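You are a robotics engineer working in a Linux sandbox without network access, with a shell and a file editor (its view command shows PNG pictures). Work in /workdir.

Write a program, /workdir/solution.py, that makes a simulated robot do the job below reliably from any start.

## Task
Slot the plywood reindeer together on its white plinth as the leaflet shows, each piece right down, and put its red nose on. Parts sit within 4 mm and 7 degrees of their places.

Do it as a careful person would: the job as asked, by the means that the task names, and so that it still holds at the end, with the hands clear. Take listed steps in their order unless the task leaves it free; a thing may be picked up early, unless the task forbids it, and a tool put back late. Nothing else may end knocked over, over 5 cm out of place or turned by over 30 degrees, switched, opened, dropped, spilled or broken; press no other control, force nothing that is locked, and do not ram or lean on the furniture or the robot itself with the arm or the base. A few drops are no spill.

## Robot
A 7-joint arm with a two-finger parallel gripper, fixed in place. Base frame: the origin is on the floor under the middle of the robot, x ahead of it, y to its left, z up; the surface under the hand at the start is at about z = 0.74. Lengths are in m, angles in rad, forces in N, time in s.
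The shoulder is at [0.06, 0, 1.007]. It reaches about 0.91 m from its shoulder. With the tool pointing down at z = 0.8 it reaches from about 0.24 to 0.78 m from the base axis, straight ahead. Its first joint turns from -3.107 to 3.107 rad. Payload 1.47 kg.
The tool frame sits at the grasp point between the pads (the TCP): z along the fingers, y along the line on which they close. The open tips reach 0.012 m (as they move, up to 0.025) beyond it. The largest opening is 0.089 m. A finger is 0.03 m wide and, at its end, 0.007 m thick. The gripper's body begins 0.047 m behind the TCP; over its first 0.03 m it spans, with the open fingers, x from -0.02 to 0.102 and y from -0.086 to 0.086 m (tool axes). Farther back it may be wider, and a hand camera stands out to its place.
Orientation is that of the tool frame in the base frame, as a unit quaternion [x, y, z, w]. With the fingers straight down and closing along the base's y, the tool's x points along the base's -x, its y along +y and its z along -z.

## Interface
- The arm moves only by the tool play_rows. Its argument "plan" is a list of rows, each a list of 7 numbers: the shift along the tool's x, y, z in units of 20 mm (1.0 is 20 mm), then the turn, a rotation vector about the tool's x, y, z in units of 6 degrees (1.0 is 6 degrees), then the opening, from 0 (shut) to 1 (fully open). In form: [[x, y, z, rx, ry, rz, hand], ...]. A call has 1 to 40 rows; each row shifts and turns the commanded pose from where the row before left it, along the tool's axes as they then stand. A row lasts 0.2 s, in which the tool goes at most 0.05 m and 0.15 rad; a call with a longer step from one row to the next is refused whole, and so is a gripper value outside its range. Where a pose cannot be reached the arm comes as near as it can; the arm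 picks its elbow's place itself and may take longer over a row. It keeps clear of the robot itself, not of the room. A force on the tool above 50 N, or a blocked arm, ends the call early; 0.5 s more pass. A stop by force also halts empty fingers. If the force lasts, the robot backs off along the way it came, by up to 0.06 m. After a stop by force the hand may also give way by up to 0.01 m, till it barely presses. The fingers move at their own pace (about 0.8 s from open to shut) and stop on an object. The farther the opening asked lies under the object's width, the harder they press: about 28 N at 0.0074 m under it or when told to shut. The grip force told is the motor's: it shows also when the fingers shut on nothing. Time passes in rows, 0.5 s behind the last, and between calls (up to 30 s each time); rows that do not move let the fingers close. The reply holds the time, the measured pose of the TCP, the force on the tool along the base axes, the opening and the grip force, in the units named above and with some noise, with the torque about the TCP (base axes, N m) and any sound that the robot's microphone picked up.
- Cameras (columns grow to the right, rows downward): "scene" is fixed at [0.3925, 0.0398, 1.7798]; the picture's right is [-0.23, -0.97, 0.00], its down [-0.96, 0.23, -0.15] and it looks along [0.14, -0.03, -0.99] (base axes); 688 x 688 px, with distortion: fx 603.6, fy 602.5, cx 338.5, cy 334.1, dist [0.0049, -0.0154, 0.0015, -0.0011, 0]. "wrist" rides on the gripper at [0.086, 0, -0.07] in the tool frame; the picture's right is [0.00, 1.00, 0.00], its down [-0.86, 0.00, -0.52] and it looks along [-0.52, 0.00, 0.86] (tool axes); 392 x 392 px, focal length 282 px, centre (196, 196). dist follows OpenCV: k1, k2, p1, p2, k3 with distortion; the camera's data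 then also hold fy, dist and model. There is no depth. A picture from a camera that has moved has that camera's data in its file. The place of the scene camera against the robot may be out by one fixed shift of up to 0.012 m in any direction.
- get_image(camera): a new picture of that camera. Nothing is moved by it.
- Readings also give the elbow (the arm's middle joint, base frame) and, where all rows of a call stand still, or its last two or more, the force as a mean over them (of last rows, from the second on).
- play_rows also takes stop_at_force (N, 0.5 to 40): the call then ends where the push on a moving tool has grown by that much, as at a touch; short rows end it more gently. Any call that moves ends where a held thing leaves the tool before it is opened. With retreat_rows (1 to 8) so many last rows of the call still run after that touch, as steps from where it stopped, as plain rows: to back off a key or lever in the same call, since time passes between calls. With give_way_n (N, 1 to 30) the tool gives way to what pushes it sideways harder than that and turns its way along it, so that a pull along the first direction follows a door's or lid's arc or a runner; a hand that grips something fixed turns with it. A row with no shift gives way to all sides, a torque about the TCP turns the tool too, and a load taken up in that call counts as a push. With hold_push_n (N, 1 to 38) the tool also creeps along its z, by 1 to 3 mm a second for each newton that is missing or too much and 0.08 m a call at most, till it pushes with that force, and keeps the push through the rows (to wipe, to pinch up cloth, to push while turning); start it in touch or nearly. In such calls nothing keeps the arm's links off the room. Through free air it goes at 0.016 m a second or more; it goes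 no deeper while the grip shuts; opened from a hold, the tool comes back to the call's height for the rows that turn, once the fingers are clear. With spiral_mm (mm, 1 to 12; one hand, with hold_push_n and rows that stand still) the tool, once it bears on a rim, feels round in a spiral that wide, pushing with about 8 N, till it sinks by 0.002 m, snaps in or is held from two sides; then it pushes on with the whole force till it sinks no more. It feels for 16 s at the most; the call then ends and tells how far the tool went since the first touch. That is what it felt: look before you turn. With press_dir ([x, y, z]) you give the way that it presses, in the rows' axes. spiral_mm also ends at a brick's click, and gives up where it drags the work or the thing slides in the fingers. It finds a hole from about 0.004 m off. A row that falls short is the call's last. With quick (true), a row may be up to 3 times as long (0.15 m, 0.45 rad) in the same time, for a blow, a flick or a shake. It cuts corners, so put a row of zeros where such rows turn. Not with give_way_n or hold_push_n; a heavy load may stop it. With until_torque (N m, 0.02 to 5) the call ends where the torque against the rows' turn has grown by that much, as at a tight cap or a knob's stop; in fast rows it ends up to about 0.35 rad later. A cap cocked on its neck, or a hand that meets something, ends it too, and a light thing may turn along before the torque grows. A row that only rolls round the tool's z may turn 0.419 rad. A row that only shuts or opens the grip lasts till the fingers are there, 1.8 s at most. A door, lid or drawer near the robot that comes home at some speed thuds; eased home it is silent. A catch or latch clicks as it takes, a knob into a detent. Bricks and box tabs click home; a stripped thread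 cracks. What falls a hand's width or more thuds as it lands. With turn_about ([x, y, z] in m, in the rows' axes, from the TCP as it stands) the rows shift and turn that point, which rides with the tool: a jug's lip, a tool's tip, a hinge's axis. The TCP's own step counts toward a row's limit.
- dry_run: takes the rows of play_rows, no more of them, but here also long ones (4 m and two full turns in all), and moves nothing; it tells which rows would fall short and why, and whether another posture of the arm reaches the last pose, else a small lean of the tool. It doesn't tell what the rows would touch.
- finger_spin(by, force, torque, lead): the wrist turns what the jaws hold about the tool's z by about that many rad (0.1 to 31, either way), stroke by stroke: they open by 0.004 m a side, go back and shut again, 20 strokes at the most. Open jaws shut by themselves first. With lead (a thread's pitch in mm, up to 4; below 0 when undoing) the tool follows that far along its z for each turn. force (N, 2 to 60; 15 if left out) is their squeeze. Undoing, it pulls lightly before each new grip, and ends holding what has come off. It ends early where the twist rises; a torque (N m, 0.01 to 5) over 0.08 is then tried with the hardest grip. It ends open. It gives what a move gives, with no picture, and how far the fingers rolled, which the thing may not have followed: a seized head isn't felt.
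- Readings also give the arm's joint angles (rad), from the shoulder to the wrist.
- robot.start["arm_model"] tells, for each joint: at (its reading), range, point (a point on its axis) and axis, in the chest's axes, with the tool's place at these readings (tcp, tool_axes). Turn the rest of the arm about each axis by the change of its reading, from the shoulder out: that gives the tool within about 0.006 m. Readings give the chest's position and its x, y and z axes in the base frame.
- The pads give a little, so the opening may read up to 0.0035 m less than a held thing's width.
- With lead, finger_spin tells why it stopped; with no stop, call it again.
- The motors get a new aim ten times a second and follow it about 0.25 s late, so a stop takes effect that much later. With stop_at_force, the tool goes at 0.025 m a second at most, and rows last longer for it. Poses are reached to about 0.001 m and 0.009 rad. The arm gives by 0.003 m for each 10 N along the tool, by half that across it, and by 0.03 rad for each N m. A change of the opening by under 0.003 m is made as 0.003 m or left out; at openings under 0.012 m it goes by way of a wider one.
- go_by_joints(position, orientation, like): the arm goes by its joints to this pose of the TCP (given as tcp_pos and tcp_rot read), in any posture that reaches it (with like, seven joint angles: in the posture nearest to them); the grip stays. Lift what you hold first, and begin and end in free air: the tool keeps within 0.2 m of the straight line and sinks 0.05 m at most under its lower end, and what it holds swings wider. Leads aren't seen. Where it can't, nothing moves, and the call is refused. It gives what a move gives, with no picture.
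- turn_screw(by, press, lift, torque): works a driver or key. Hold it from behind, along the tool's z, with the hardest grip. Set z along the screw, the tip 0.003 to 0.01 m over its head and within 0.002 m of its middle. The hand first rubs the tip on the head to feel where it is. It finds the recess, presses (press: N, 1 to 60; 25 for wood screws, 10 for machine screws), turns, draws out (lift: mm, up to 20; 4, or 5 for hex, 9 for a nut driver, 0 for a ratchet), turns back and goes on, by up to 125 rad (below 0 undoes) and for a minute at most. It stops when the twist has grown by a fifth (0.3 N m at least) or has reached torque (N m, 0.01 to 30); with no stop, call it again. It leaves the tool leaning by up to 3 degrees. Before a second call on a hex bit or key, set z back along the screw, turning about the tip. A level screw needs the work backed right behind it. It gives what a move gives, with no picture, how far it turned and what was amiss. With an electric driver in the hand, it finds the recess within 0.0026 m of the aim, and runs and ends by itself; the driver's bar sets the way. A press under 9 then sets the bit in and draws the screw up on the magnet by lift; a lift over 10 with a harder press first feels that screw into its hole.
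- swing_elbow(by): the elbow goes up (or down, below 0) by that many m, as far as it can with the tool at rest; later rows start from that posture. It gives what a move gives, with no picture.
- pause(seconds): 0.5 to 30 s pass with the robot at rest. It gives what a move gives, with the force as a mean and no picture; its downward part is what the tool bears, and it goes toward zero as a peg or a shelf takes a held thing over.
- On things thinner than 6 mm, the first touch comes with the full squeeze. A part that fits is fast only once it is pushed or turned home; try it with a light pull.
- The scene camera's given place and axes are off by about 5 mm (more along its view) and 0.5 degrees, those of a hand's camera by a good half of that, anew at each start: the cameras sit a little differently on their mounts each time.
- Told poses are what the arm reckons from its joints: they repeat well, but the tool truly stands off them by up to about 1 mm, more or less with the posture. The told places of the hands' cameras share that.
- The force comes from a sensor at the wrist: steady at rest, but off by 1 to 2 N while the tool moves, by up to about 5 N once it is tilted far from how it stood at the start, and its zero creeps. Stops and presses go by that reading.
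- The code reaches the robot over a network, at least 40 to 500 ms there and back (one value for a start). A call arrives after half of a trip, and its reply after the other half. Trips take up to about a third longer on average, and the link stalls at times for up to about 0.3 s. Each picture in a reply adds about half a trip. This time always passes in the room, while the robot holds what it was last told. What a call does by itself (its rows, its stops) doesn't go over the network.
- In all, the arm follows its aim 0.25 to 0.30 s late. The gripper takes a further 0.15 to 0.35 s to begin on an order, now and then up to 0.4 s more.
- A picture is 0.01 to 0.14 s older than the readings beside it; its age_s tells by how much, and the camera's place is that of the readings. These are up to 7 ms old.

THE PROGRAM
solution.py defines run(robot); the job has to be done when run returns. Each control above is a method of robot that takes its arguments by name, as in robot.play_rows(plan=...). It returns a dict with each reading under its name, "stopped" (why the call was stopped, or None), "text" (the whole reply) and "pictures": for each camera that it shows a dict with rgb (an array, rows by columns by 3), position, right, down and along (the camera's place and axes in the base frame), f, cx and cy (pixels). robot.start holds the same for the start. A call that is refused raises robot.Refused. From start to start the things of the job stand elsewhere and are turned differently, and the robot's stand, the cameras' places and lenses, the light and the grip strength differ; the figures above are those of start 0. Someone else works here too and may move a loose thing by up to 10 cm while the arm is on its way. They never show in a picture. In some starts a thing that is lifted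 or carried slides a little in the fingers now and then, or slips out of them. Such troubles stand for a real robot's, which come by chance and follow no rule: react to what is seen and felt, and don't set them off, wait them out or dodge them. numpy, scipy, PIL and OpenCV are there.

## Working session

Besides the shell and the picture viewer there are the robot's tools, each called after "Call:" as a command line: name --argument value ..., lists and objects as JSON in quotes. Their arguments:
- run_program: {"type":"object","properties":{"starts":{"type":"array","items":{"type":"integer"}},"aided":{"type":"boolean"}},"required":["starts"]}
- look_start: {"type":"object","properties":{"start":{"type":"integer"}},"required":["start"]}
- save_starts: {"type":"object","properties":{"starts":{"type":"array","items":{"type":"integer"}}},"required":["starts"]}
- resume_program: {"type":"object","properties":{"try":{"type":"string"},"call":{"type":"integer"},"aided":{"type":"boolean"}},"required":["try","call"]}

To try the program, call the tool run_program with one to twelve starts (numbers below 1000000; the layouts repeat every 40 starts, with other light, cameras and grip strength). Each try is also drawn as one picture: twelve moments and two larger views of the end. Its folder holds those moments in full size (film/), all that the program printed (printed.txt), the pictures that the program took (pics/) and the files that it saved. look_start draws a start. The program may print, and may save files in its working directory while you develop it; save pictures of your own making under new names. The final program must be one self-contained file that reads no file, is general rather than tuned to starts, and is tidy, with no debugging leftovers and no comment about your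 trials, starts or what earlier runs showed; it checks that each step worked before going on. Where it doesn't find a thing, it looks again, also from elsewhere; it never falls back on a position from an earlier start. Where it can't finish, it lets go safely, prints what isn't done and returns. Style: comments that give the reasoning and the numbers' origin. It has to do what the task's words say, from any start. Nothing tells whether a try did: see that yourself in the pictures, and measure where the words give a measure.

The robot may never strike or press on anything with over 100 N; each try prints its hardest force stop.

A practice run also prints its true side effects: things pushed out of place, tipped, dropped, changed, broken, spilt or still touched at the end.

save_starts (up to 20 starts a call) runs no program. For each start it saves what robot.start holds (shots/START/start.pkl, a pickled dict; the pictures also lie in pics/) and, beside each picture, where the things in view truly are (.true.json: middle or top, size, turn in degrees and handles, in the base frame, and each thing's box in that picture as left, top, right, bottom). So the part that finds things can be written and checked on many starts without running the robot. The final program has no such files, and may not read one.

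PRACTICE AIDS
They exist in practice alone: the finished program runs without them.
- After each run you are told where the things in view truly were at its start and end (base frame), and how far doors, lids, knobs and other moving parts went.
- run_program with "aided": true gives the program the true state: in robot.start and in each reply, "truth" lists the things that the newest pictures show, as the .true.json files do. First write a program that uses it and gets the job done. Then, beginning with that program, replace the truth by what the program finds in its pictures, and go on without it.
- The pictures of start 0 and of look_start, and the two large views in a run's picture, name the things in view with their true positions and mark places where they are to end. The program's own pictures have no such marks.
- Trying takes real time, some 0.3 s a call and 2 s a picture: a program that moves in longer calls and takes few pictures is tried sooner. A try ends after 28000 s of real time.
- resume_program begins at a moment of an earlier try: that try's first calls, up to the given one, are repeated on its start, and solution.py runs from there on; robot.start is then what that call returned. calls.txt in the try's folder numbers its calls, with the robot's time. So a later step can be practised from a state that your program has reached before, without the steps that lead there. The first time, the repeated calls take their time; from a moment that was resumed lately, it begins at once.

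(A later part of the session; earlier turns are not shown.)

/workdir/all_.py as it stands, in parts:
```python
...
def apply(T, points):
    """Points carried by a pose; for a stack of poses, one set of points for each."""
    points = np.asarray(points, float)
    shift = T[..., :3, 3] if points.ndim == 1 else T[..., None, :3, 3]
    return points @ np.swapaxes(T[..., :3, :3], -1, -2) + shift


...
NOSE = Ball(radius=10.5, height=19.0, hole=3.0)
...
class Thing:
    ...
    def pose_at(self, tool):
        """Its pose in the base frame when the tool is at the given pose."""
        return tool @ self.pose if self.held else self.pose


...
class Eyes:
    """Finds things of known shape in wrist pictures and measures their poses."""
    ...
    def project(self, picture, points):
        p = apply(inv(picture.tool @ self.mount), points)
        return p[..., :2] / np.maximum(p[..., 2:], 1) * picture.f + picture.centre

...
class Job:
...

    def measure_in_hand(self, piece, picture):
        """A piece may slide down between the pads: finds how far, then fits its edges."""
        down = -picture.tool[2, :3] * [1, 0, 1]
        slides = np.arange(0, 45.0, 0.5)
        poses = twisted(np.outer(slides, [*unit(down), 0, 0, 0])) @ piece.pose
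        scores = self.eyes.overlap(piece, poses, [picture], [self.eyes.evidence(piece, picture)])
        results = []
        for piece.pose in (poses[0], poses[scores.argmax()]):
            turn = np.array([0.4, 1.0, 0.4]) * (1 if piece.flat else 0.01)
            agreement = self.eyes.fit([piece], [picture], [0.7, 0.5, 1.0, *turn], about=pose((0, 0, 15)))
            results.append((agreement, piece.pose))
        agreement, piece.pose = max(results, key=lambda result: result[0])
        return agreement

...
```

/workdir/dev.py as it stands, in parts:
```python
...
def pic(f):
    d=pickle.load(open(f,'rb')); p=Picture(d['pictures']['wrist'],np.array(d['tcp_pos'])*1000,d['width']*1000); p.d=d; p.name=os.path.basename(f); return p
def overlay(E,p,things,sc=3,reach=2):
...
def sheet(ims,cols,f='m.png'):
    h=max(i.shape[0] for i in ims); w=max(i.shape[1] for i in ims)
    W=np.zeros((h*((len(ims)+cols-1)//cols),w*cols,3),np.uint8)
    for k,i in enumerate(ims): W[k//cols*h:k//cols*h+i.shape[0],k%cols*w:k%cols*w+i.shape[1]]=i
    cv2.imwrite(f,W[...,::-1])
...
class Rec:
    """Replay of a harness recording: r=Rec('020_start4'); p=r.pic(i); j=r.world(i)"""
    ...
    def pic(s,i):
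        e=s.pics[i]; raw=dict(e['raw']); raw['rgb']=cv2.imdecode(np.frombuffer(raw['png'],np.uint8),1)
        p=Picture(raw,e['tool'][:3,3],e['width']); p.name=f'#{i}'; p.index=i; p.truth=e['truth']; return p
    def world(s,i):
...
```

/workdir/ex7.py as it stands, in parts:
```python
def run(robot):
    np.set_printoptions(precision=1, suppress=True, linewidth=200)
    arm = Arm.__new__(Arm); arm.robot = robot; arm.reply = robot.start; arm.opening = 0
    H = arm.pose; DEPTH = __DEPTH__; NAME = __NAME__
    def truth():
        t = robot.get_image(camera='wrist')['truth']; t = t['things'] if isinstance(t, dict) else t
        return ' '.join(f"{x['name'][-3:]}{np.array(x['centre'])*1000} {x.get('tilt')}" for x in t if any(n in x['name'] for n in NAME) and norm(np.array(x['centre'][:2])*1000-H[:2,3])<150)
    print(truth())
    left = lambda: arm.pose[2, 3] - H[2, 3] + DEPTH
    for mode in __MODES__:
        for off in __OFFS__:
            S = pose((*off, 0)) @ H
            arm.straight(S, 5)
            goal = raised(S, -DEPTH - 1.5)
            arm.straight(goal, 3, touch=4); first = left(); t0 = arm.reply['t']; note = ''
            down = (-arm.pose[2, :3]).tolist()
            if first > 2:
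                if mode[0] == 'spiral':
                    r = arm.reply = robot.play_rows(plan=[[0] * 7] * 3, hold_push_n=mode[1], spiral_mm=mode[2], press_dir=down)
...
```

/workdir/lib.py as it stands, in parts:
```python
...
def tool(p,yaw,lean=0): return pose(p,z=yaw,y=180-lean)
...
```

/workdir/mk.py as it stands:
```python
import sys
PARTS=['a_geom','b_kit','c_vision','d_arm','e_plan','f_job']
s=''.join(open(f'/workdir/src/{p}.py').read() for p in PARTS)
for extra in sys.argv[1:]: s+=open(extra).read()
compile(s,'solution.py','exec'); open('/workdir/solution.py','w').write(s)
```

Call:
resume_program --try "020_start4" --call 167 --aided true

```text
start 4: the program ran to its end; ended at 502 s after 44 calls; force stops 0; side effects: deer antlers is still touched; picture: runs/027_start4/film.png
truly, at the start (base frame, m): pair of reindeer legs middle [0.567, 0.385, 0.8], turned -90.0 degrees; pair of reindeer legs middle [0.567, 0.325, 0.8], turned -90.0 degrees; reindeer body middle [0.697, 0.312, 0.812], turned -90.0 degrees; reindeer saddle middle [0.567, -0.195, 0.772], turned -90.0 degrees; reindeer ears middle [0.567, -0.26, 0.764], turned -90.0 degrees; reindeer antlers middle [0.567, -0.13, 0.794], turned -90.0 degrees; reindeer nose middle [0.687, -0.165, 0.766], turned -90.0 degrees; reindeer plinth middle [0.582, 0.06, 0.762], turned -90.0 degrees; reindeer work board middle [0.637, 0.06, 0.752], turned -90.0 degrees; reindeer leaflet middle [0.896, 0.049, 0.873], turned -90.0 degrees
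truly, at the end (base frame, m): pair of reindeer legs middle [0.582, 0.106, 0.814], turned -89.0 degrees; pair of reindeer legs middle [0.583, 0.016, 0.814], turned -90.0 degrees; reindeer body middle [0.583, 0.038, 0.884], turned -90.0 degrees; reindeer saddle middle [0.582, 0.069, 0.865], turned -90.0 degrees; reindeer ears middle [0.583, 0.001, 0.94], turned -90.0 degrees; reindeer antlers middle [0.579, -0.024, 1.007], turned -89.0 degrees; reindeer nose middle [0.687, -0.165, 0.766], turned -90.0 degrees; reindeer plinth middle [0.583, 0.061, 0.762], turned -90.0 degrees; reindeer work board middle [0.637, 0.06, 0.752], turned -90.0 degrees; reindeer leaflet middle [0.896, 0.049, 0.873], turned -90.0 degrees
ody[582.  37. 884.] 0 ers[ 583.  -25. 1002.] 0
('spiral', 6, 4) (0, 0) first 0.5 left 0.5 t 0 [-0.2 -0.2] [ 0.8 -0.3  1.6] ody[582.  37. 884.] 0 ers[583. -25. 967.] 0 
('spiral', 6, 4) (2, 0) first 13.6 left 12.9 t 17 [ 5.2 -0.2] [-0.4 -0.6  3.5] ody[584.  37. 885.] 2 ers[588. -25. 980.] 0 []
('spiral', 6, 4) (-2, 0) first -0.3 left -0.3 t 0 [-1.1 -0.4] [ 0.6 -0.6  3. ] ody[582.  38. 885.] 2 ers[582. -25. 966.] 1 
('spiral', 6, 4) (0, 2) first 0.6 left 0.6 t 0 [0.3 1.4] [ 0.6 -0.5  2.1] ody[583.  38. 884.] 1 ers[583. -23. 967.] 0 
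('spiral', 6, 4) (0, -2) first -0.2 left -0.2 t 0 [ 0.7 -1.9] [ 0.5 -0.5  2.3] ody[583.  37. 885.] 2 ers[584. -27. 966.] 1 
('spiral', 6, 4) (3.5, 0) first 13.3 left 13.1 t 17 [1.7 2.3] [ 0.3 -2.5  6.3] ody[582.  39. 884.] 1 ers[584. -22. 980.] 1 []
('spiral', 6, 4) (-3.5, 0) first 13.4 left 3.7 t 15 [0.9 1.4] [ 0.4  0.2 -0.6] ody[588.  38. 886.] 4 ers[580. -24. 976.] 16 it sank and bears again, or is held from two sides; []
('spiral', 6, 4) (0, 3.5) first 10.7 left 10.6 t 17 [1.5 5.7] [-0.3 -2.7  6.6] ody[584.  42. 884.] 0 ers[581. -19. 983.] 17 []
('spiral', 6, 4) (0, -3.5) first 22.0 left 8.0 t 18 [-1.9 -1.8] [0.7 0.1 0.6] ody[583.  36. 885.] 3 ers[577. -27. 980.] 16 it sank and bears again, or is held from two sides; []
ody[583.  38. 884.] 0 ers[ 579.  -24. 1007.] 16
```

```bash
cd /workdir && python3 mk.py ex7.py; sed -i "s/__DEPTH__/21/; s/__NAME__/['nose','body']/; s/__OFFS__/[(0,0),(1,0),(-1,0),(0,1),(0,-1),(2,0),(-2,0),(0,2),(0,-2),(2.5,2.5)]/; s/__MODES__/[('spiral',6,4)]/" solution.py
```

```text
(no output)
```

Call:
resume_program --try "020_start4" --call 190 --aided true

```text
start 4: the program ran to its end; ended at 468 s after 44 calls; force stops 0; side effects: deer nose is still touched; picture: runs/028_start4/film.png
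truly, at the start (base frame, m): pair of reindeer legs middle [0.567, 0.385, 0.8], turned -90.0 degrees; pair of reindeer legs middle [0.567, 0.325, 0.8], turned -90.0 degrees; reindeer body middle [0.697, 0.312, 0.812], turned -90.0 degrees; reindeer saddle middle [0.567, -0.195, 0.772], turned -90.0 degrees; reindeer ears middle [0.567, -0.26, 0.764], turned -90.0 degrees; reindeer antlers middle [0.567, -0.13, 0.794], turned -90.0 degrees; reindeer nose middle [0.687, -0.165, 0.766], turned -90.0 degrees; reindeer plinth middle [0.582, 0.06, 0.762], turned -90.0 degrees; reindeer work board middle [0.637, 0.06, 0.752], turned -90.0 degrees; reindeer leaflet middle [0.896, 0.049, 0.873], turned -90.0 degrees
truly, at the end (base frame, m): pair of reindeer legs middle [0.582, 0.105, 0.814], turned -90.0 degrees; pair of reindeer legs middle [0.582, 0.015, 0.814], turned -90.0 degrees; reindeer body middle [0.582, 0.037, 0.884], turned -90.0 degrees; reindeer saddle middle [0.582, 0.067, 0.865], turned -90.0 degrees; reindeer ears middle [0.582, 0.0, 0.94], turned -90.0 degrees; reindeer antlers middle [0.582, -0.024, 0.967], turned -89.0 degrees; reindeer nose middle [0.583, -0.063, 0.954], turned -145.0 degrees; reindeer plinth middle [0.582, 0.06, 0.762], turned -90.0 degrees; reindeer work board middle [0.637, 0.06, 0.752], turned -90.0 degrees; reindeer leaflet middle [0.896, 0.049, 0.873], turned -90.0 degrees
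ody[582.  37. 884.] 0 ose[582. -63. 954.] 0
('spiral', 6, 4) (0, 0) first -0.4 left -0.4 t 0 [-0.1 -0.1] [ 0.7 -0.7  1.4] ody[582.  38. 885.] 1 ose[582. -63. 933.] 0 
('spiral', 6, 4) (1, 0) first -0.2 left -0.2 t 0 [1.2 0.1] [ 0.7 -0.3  0.8] ody[582.  38. 885.] 1 ose[584. -63. 933.] 0 
('spiral', 6, 4) (-1, 0) first -0.5 left -0.5 t 0 [-1.5  0. ] [ 1.  -1.1  1.8] ody[582.  38. 885.] 2 ose[581. -63. 933.] 1 
('spiral', 6, 4) (0, 1) first -0.4 left -0.4 t 0 [ 0.3 -0.1] [ 0.5 -0.6  1.2] ody[582.  38. 885.] 1 ose[583. -63. 933.] 0 
('spiral', 6, 4) (0, -1) first -1.0 left -1.0 t 0 [-0.4 -2.3] [ 0.8 -0.4  0.5] ody[582.  36. 885.] 2 ose[582. -65. 932.] 0 
('spiral', 6, 4) (2, 0) first -0.5 left -0.5 t 0 [ 2.1 -0.5] [ 0.6 -0.6  1.2] ody[583.  37. 885.] 2 ose[584. -64. 933.] 0 
('spiral', 6, 4) (-2, 0) first -0.6 left -0.6 t 0 [-1.7 -0.5] [ 1.  -1.5  2.1] ody[582.  38. 885.] 2 ose[581. -63. 933.] 1 
('spiral', 6, 4) (0, 2) first 6.5 left -1.9 t 6 [ 0.5 -0.9] [ 0.8 -0.4  1. ] ody[582.  30. 886.] 5 ose[583. -64. 932.] 1 it sank and bears again, or is held from two sides; []
('spiral', 6, 4) (0, -2) first -1.1 left -1.1 t 0 [-0.3 -2.3] [ 0.8 -0.3  0.1] ody[582.  36. 885.] 2 ose[582. -65. 932.] 1 
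('spiral', 6, 4) (2.5, 2.5) first -0.9 left -0.9 t 0 [2.6 2.4] [ 1.1 -0.2  0.9] ody[581.  32. 886.] 4 ose[585. -61. 933.] 1 
ody[582.  37. 884.] 0 ose[583. -63. 954.] 1
```

```bash
cd /workdir && for r in 021_start0 021_start1 021_start2 021_start3 021_start8 023_start3 023_start21; do echo == $r; grep -E "measure_in_hand|left the tool" runs/$r/log.txt | sed 's/  */ /g; s/measure_in_hand//' | awk '{k=$3; if (k!=last) n=0; n++; last=k; if (n<=2) print}' | cut -c1-175 | sed 's/[a-z ]*\*: \[[^]]*\]//' | head -22; done
```

```text
== 021_start0
 67.8 c36 (front legs, #14) -> 0.96 [ 0.3 -0.1 69.5 0. -179.9 -0.1] yaw179.4 tilt0.2 err[-0.2 0.1 0.2] T:yaw-91.0 tilt0
 72.8 c38 (front legs, #15) -> 0.96 [ 0.5 -0. 69.2 0.1 -179.8 -0. ] yaw179.7 tilt0.2 err[-0.1 -0.2 0.9] T:yaw-90.0 tilt0
 119.5 c64 (hind legs, #22) -> 0.99 [ -0.1 0. 69.2 180. 0. 0.5] yaw-0.5 tilt0.4 err[-0. 0. -0.1] T:yaw-90.0 tilt0
 124.3 c66 (hind legs, #23) -> 0.96 [ -0.4 -0.1 69.8 -179.7 -0.1 -0.4] yaw-0.5 tilt0.5 err[ 0.1 -0.1 1.3] T:yaw-90.0 tilt0
 171.1 c89 (body, #29) -> 0.92 [ 2. 0.2 45.3 0.6 -179.7 0.1] yaw-90.5 tilt0.1 err[-0.4 -0.6 1.1] T:yaw-90.0 tilt0
 176.5 c91 (body, #30) -> 0.98 [ 1.9 0.3 44.7 0.7 -179.3 0.1] yaw-91.1 tilt0.2 err[-0.1 -0.8 2.2] T:yaw-91.0 tilt0
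 223.3 c113 (saddle, #36) -> 1.00 [ -25.2 -0.1 38.3 -179.3 -0.3 -14.3] yaw-0.6 tilt0.9 err[-0. 0.1 0.5] T:yaw-90.0 tilt0
 229.4 c115 (saddle, #37) -> 0.99 [ -25.7 -0.1 38.9 -178.9 -0.3 -16.8] yaw-0.6 tilt1.2 err[0.2 0.4 0.6] T:yaw-90.0 tilt2
 273.5 c137 (ears, #43) -> 0.96 [-22.9 -0.1 36.7 179.9 0.6 -0.4] yaw-0.3 tilt1.1 err[0.4 0.5 0.8] T:yaw-90.0 tilt1
 279.6 c139 (ears, #44) -> 0.96 [-23.2 -0.2 36.4 179.9 0.8 0.1] yaw-0.4 tilt0.3 err[0.8 0.2 0.7] T:yaw-90.0 tilt0
 323.9 c161 (antlers, #50) -> 0.57 [ -21.8 0. 56.4 -179.9 -0.3 0.3] yaw-1.1 tilt0.2 err[1.2 0.2 0.6] T:yaw-91.0 tilt0
 328.6 c163 (antlers, #51) -> 0.76 [ -21.7 -0. 56.3 -179.9 -0.4 0.1] yaw-0.2 tilt0.3 err[0.7 0.6 0.6] T:yaw-90.0 tilt0
 372.9 c185 (nose, #57) -> 0.64 [ 0.2 -0.2 26.7 -179.9 5.9 0. ] yaw-11.3 tilt0.5 err[-0.4 1. 0.4] T:yaw-82.0 tilt0
 378.3 c187 (nose, #58) -> 0.85 [ 0. -0.2 26.9 -179.9 5.9 0. ] yaw-75.4 tilt0.8 err[-0.2 1.2 0.7] T:yaw-146.0 tilt1
== 021_start1
 78.0 c36 (front legs, #14) -> 0.99 [ 0.1 -0.2 68.9 -0. 179.9 0.2] yaw-179.8 tilt0.5 err[-0. -0.3 0.6] T:yaw-90.0 tilt0
 84.8 c38 (front legs, #15) -> 0.94 [ 0.4 -0.1 68.7 0. -179.9 -0.2] yaw179.9 tilt0.4 err[ 0.1 -0.3 0.6] T:yaw-90.0 tilt1
 134.4 c60 (hind legs, #21) -> 0.96 [ 0.2 -0.1 69.3 -0. -180. -0.2] yaw179.8 tilt0.3 err[-0. 0.3 0.6] T:yaw-90.0 tilt0
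 139.4 c62 (hind legs, #22) -> 0.96 [ 0.3 -0.1 69. 0. -179.9 -0.2] yaw-179.8 tilt0.2 err[0.1 0.1 0. ] T:yaw-90.0 tilt0
 191.9 c85 (body, #28) -> 0.94 [ 2.4 -0.2 44. -0.1 -180. -0. ] yaw-89.9 tilt0.4 err[0.1 0.4 2. ] T:yaw-90.0 tilt0
 197.9 c87 (body, #29) -> 0.93 [ 2.2 -0.2 43.8 -0.1 -179.8 -0.1] yaw-89.7 tilt0.2 err[-0.2 0.3 1.3] T:yaw-90.0 tilt0
 248.7 c109 (saddle, #35) -> 1.00 [-25.3 -0.1 38.5 0.1 170.1 0. ] yaw179.9 tilt0.6 err[-1.3 -0.6 0.4] T:yaw-90.0 tilt0
 255.3 c111 (saddle, #36) -> 0.83 [-24.9 -0.1 38.7 0.1 170.6 0. ] yaw179.9 tilt0.4 err[-0.1 -0.2 -0.1] T:yaw-90.0 tilt0
 306.5 c133 (ears, #42) -> 0.97 [ -23.2 0.1 36. -180. 0.1 -0.2] yaw1.1 tilt2.3 err[ 0. -0.1 0.8] T:yaw-89.0 tilt3
 306.5 c134 !stopped stopped in row 5: the held thing left the tool; the commanded pose is now the measured one [ 0.4 0.4 -0.1]
 358.1 c161 (ears, #52) -> 0.95 [-23. 0.2 35.9 180. 0.2 -0.2] yaw0.6 tilt0.2 err[ 0.1 -0. -0.1] T:yaw-89.0 tilt0
 364.5 c163 (ears, #53) -> 0.89 [-23.9 0.2 35.4 180. 0.1 1. ] yaw0.4 tilt0.7 err[ 0.2 0.2 -0.4] T:yaw-90.0 tilt0
 416.1 c185 (antlers, #59) -> 0.62 [-22.3 0.2 56.1 179.8 -0.2 -0. ] yaw0.3 tilt0.3 err[ 0.2 -0.3 1.2] T:yaw-90.0 tilt0
 421.3 c187 (antlers, #60) -> 0.82 [-22.3 0.2 55.9 179.7 -0.2 0.1] yaw0.2 tilt0.1 err[1. 0. 0.4] T:yaw-90.0 tilt0
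 471.0 c209 (nose, #66) -> 0.72 [ 0.6 -0.3 25.9 169.3 -61.1 -0. ] yaw25.1 tilt0.3 err[-0.4 -0.2 0.5] T:yaw-84.0 tilt1
 477.1 c211 (nose, #67) -> 0.82 [ 0.6 -0.2 26. 169.3 -61.1 -0. ] yaw-44.9 tilt0.4 err[ 0.1 0.2 -0.4] T:yaw-154.0 tilt1
== 021_start2
 72.8 c36 (front legs, #14) -> 0.99 [ 0.2 0.2 69.4 -0.2 -179.4 -0.5] yaw-179.3 tilt0.2 err[ 0.4 -0.3 0.7] T:yaw-89.0 tilt0
 79.2 c38 (front legs, #15) -> 1.00 [ 0.4 0.2 69.2 -0.1 -179.2 -0.5] yaw-179.7 tilt0.3 err[-0.3 0.1 -0. ] T:yaw-90.0 tilt0
 131.0 c64 (hind legs, #22) -> 1.00 [ 0.1 -0.2 69.2 179.8 -0.2 1.2] yaw0.7 tilt0.3 err[ 0.6 0.8 -0.2] T:yaw-89.0 tilt0
 135.6 c66 (hind legs, #23) -> 0.95 [ -0.1 -0.2 75.1 180. -0.1 0.7] yaw0.6 tilt0.3 err[-0.1 0.4 -0.7] T:yaw-89.0 tilt1
 185.3 c89 (body, #29) -> 0.94 [ 2.7 0.1 44.5 -0.3 -180. 0.1] yaw-89.7 tilt0.2 err[0.5 0.8 1.7] T:yaw-90.0 tilt0
 191.2 c91 (body, #30) -> 0.90 [ 1.8 0.1 45.8 0.4 179. 0. ] yaw-89.6 tilt0.9 err[0.1 0.3 3.1] T:yaw-90.0 tilt2
 235.3 c113 (saddle, #36) -> 0.77 [-25.7 0.1 40. 0.1 169.1 0.1] yaw-179.4 tilt0.8 err[1.3 0.2 0.4] T:yaw-90.0 tilt3
 241.8 c115 (saddle, #37) -> 0.78 [-25.8 0.1 40. 0.2 169. 0.2] yaw-179.5 tilt0.3 err[0.8 0. 0.3] T:yaw-90.0 tilt2
 288.1 c137 (ears, #43) -> 1.00 [ -22.8 0.1 36.2 -0.5 -179.6 -0. ] yaw-178.6 tilt1.4 err[-1.2 -0.3 -0. ] T:yaw-89.0 tilt1
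 294.2 c139 (ears, #44) -> 1.00 [ -22.8 0.1 36.1 -0.5 -179.7 -0. ] yaw180.0 tilt0.2 err[-0.2 0. -0.1] T:yaw-90.0 tilt1
== 021_start3
 69.9 c36 (front legs, #14) -> 0.97 [ 0.5 -0.2 69.4 0. -179.4 -0.5] yaw179.5 tilt0.0 err[-0.2 -0.1 0.8] T:yaw-90.0 tilt0
 74.9 c38 (front legs, #15) -> 0.96 [ 0.9 -0.2 69.4 0.1 -179.1 -0.4] yaw-179.9 tilt0.3 err[-0.3 -0.2 0.6] T:yaw-90.0 tilt0
 119.4 c60 (hind legs, #21) -> 0.99 [ -0.6 0.1 69.4 -180. -0.1 -0.3] yaw-0.1 tilt0.2 err[-0.4 -0. 0.9] T:yaw-90.0 tilt0
 119.4 c61 !stopped stopped in row 12: the held thing left the tool; the commanded pose is now the measured on [ 0. 0.7 -0.4]
 160.9 c88 !stopped stopped in row 5: the held thing left the tool; the commanded pose is now the measured one [ 0.5 -0.2 -0.5]
 162.2 c88 take RAISED Setback('stopped in row 5: the held thing left the tool; the commanded pose is now the measured one')
== 021_start8
 75.0 c36 (front legs, #14) -> 0.94 [ 0.3 0.2 69.7 -0. -179.8 0.3] yaw-179.7 tilt0.4 err[-0. 0.4 0.1] T:yaw-90.0 tilt1
 80.3 c38 (front legs, #15) -> 0.89 [ 0.5 0.1 71.5 0.1 179.5 0.1] yaw-179.5 tilt0.6 err[0.8 0.5 5.4] T:yaw-90.0 tilt0
 124.0 c60 (hind legs, #21) -> 0.95 [ -0.2 -0.1 69.2 179.7 -0.2 0.2] yaw0.8 tilt0.2 err[ 0.1 0.1 -0.7] T:yaw-89.0 tilt0
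 129.1 c62 (hind legs, #22) -> 0.96 [ -0.4 -0.1 69. 179.7 -0.1 0.3] yaw-0.0 tilt0.5 err[ 0.8 -0. 0.3] T:yaw-90.0 tilt0
 178.1 c85 (body, #28) -> 1.00 [ 2.3 -0.1 45.6 -0.5 -179.6 0. ] yaw-89.3 tilt0.6 err[ 0.1 -0.7 1.9] T:yaw-90.0 tilt0
 184.0 c87 (body, #29) -> 0.95 [ 2.4 -0.1 45.4 -0.6 -179.4 0. ] yaw-89.6 tilt0.2 err[ 0.4 -1.2 1.7] T:yaw-90.0 tilt1
 233.6 c109 (saddle, #35) -> 0.88 [ -24.8 -0.1 37.6 -179.3 0.3 -15.1] yaw0.9 tilt1.0 err[-0.4 -0.1 0.1] T:yaw-89.0 tilt0
 239.9 c111 (saddle, #36) -> 0.83 [ -24.7 -0. 38.9 -179.2 0.6 -16.4] yaw0.1 tilt0.9 err[-0.1 0. 0. ] T:yaw-90.0 tilt4
 285.4 c133 (ears, #42) -> 1.00 [ -22.2 0.1 36.3 -0.6 -178.6 -0. ] yaw-178.8 tilt1.9 err[0.4 0.2 0.2] T:yaw-89.0 tilt2
 291.6 c135 (ears, #43) -> 0.95 [ -22.7 -0.1 36.6 -0.6 -180. -0. ] yaw179.9 tilt1.4 err[ 0.1 -0.1 0.4] T:yaw-90.0 tilt3
 337.2 c157 (antlers, #49) -> 0.51 [ -22.4 -0.2 57.2 -179.9 0.1 0.1] yaw-0.0 tilt0.2 err[0.1 0.2 0.5] T:yaw-90.0 tilt0
 342.1 c159 (antlers, #50) -> 0.75 [ -22.9 -0.2 57.1 -179.9 0.1 0.4] yaw-0.0 tilt0.3 err[ 0.8 -0.3 1. ] T:yaw-90.0 tilt0
 388.7 c181 (nose, #56) -> 0.61 [ 0.3 -1.1 27.1 -146.8 104.2 -0. ] yaw55.9 tilt0.1 err[-1. 0.2 -0.8] T:yaw-90.0 tilt0
 388.7 c182 !stopped stopped in row 17: the held thing left the tool; the commanded pose is now the measured on [ 0.2 -0.2 0.1]
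 440.8 c209 (nose, #66) -> 0.89 [ 3.9 2. 31. 162.5 40. -43.5] yaw47.2 tilt0.4 err[1. 0.2 1.4] T:yaw-64.0 tilt88
 453.6 c212 (nose, #67) -> 0.92 [ 4.1 2.1 31.1 162.5 40. -43.5] yaw-119.6 tilt0.2 err[-0.5 -0.1 1.3] T:yaw129.0 tilt88
 511.9 c252 !stopped stopped in row 24: the held thing left the tool; the commanded pose is now the measured on [ 0.2 -0.3 0. ]
 517.4 c252 free_hand RAISED Setback('stopped in row 24: the held thing left the tool; the commanded pose is now the measured one')
<run_path>.Setback: stopped in row 24: the held thing left the tool; the commanded pose is now the measured one
== 023_start3
 51.9 c26 (front legs, #9) -> 0.99 [ -0.2 0.1 69.6 179.6 -0.1 0.7] yaw0.5 tilt0.2 err[ 0. -0.1 1.5] T:yaw-90.0 tilt0
 51.9 c27 !stopped stopped in row 11: the held thing left the tool; the commanded pose is now the measured on [ 0.3 -0.1 0. ]
 95.9 c54 (front legs, #19) -> 0.87 [ -0. 23. 85.6 100.7 100.7 -41.7] yaw0.5 tilt65.8 err[ 0.2 -0.2 0.8] T:yaw-90.0 tilt66
 100.9 c56 (front legs, #20) -> 0.91 [ 0. 22.1 86.4 101.4 101.3 -41. ] yaw0.2 tilt1.0 err[ 0.2 1.5 -0.5] T:yaw-90.0 tilt1
 140.7 c80 (hind legs, #26) -> 0.99 [ -2.9 -0.2 68.5 -178.9 -0. -16.2] yaw0.4 tilt0.7 err[-0.6 -0.1 0.8] T:yaw-90.0 tilt0
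 145.5 c82 (hind legs, #27) -> 0.97 [ -3. -0.2 68.1 -178.8 0.1 -16.7] yaw0.0 tilt0.0 err[-0.7 0.5 1.1] T:yaw-90.0 tilt1
== 023_start21
 55.6 c26 (front legs, #9) -> 0.87 [ 0.3 0.2 69.6 0.1 -179.3 0.7] yaw179.6 tilt1.4 err[-0.9 -1.5 -1.4] T:yaw-90.0 tilt0
 62.0 c28 (front legs, #10) -> 0.83 [ 0.4 0.2 69.4 0.1 -178.8 0.6] yaw179.7 tilt0.2 err[-1.2 -0.7 0.4] T:yaw-90.0 tilt1
 303.1 c182 (hind legs, #49) -> 0.92 [ -0.5 -0.1 69.9 -179.7 -0. -0.7] yaw-0.2 tilt1.3 err[ 0.8 -1.7 -1.3] T:yaw-90.0 tilt0
 307.6 c184 (hind legs, #50) -> 0.94 [ -0.4 -0.1 69.7 -179.7 -0. -0.5] yaw-0.0 tilt0.7 err[ 0.3 -1.3 -1.2] T:yaw-90.0 tilt1
 357.6 c207 (body, #56) -> 0.81 [ 65.4 -0.1 103.1 -0. -160. -0.1] yaw-90.0 tilt0.5 err[ 0.7 -2.1 -5. ] T:yaw-90.0 tilt0
 363.1 c209 (body, #57) -> 0.85 [ 65.7 -0. 109.3 0.1 -160.7 -0. ] yaw-90.0 tilt1.5 err[-0.5 -0.5 -8.9] T:yaw-90.0 tilt0
 411.5 c231 (saddle, #63) -> 0.56 [ 25.8 -0.1 38.5 -179.3 -0.1 15.9] yaw-0.6 tilt0.6 err[-0.7 -0.8 -0.7] T:yaw-90.0 tilt0
 417.7 c233 (saddle, #64) -> 0.94 [ 25.7 -0.1 38.2 179.3 -0.1 -15.5] yaw0.1 tilt1.1 err[ 0.6 -0.6 0.6] T:yaw-90.0 tilt1
 462.9 c255 (ears, #70) -> 0.93 [ -22.7 0.1 36.7 -0.2 -179.7 0. ] yaw-179.7 tilt0.8 err[-1.5 0.1 -0.9] T:yaw-90.0 tilt1
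 468.8 c257 (ears, #71) -> 0.90 [ -23.4 0.2 38. -0. -179.1 0. ] yaw-179.8 tilt0.8 err[-0.9 -0.9 -2.1] T:yaw-90.0 tilt1
 582.8 c316 (antlers, #90) -> 0.58 [ -22.3 -0.2 56.2 -179.8 0.1 -0.3] yaw-0.2 tilt0.5 err[ 1. -1.5 0.7] T:yaw-90.0 tilt0
 587.5 c318 (antlers, #91) -> 0.81 [ -22.1 -0.2 56.1 -179.8 0.1 -0.5] yaw0.5 tilt0.6 err[ 0.5 -1.4 1.2] T:yaw-89.0 tilt0
 631.1 c340 (nose, #97) -> 0.39 [ 0.3 0. 26.3 175.2 41.5 0. ] yaw-41.4 tilt0.1 err[-0.2 -2.2 1.7] T:yaw-74.0 tilt0
 636.6 c342 (nose, #98) -> 0.76 [ 0.1 -0. 27. 175.2 41.5 0. ] yaw-104.3 tilt0.5 err[ 0.3 -2.4 0.4] T:yaw-137.0 tilt0
```

```bash
cd /workdir && python3 - <<'E'
from dev import *
ims=[]
for n,idx in (('023_start21',(56,57,71)),('021_start8',(14,15,29,36,43))):
    r=Rec(n)
    for i in idx:
        j=r.world(i); p=r.pic(i)
        ims.append(overlay(j.eyes,p,[j.held],2.0)[:, 242:542])
sheet(ims,8); print(cv2.imread('m.png').shape)
im=cv2.imread('m.png'); cv2.imwrite('m.png',np.vstack([im[:,:1200],im[:,1200:]]))
E
```

```text
(784, 2400, 3)
```

View /workdir/m.png

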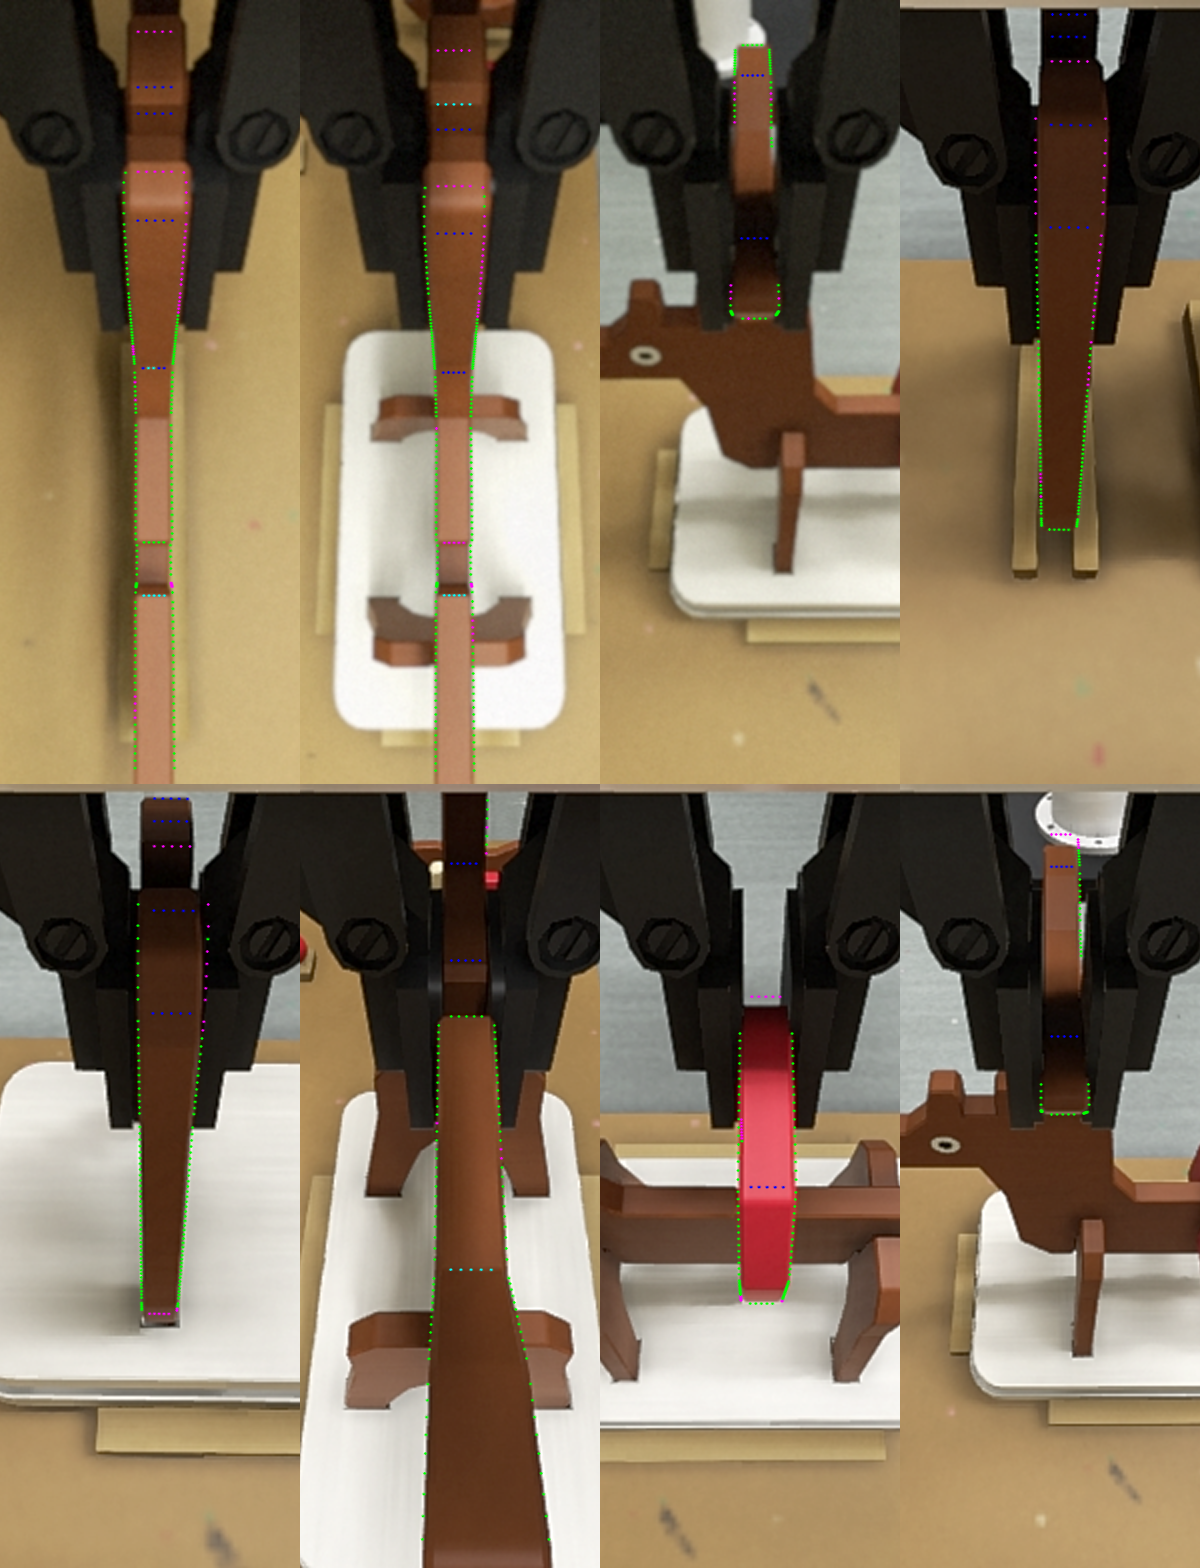

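```bash
cd /workdir && python3 - <<'E'
from dev import *
ims=[]
r=Rec('021_start8')
def crop(p,E,c,n=22):
    q=E.project(p,c); M=np.array([[7,0,154-7*q[0]],[0,7,154-7*q[1]]]); im=cv2.warpAffine(p.rgb,M,(308,308),flags=cv2.INTER_CUBIC); return np.ascontiguousarray((255*(np.clip(im,0,255)/255)**0.75).astype(np.uint8)[::-1,::-1])
for i in (53,54,63,64,65):
    j=r.world(i+1 if i!=53 and i!=63 else i+2); ims.append(crop(r.pic(i),j.eyes,apply(j.by['nose'].pose_at(r.pics[min(i+1,len(r.pics)-1)]['tool']),NOSE.centre)))
E=Eyes([])
for f in sorted(glob.glob('runs/018_start4/ball*.pkl')):
    p=pic(f); t=p.d['truth']; t=t['things'] if isinstance(t,dict) else t; n=[x for x in t if 'nose' in x['name']][0]; print(f,n['centre'],n.get('tilt'),n.get('yaw'),p.tool[:3,3])
    ims.append(crop(p,E,np.array(n['centre'])*1000))
sheet(ims,4)
E
```

```text
runs/018_start4/ball0.pkl [0.418, -0.1, 0.75] 56 -114.0 [399.  -99.  806.7]
runs/018_start4/ball1.pkl [0.418, -0.1, 0.75] 56 -114.0 [410.4 -89.2 809.7]
runs/018_start4/ball2.pkl [0.418, -0.1, 0.75] 56 -114.0 [418.5 -79.5 806.7]
runs/018_start4/ball3.pkl [0.418, -0.1, 0.75] 56 -114.0 [ 410.6 -108.6  809.3]
runs/018_start4/ball4.pkl [0.418, -0.1, 0.75] 56 -114.0 [ 418.6 -111.7  809.6]
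runs/018_start4/ball5.pkl [0.418, -0.1, 0.75] 56 -114.0 [381. -99. 861.]
```

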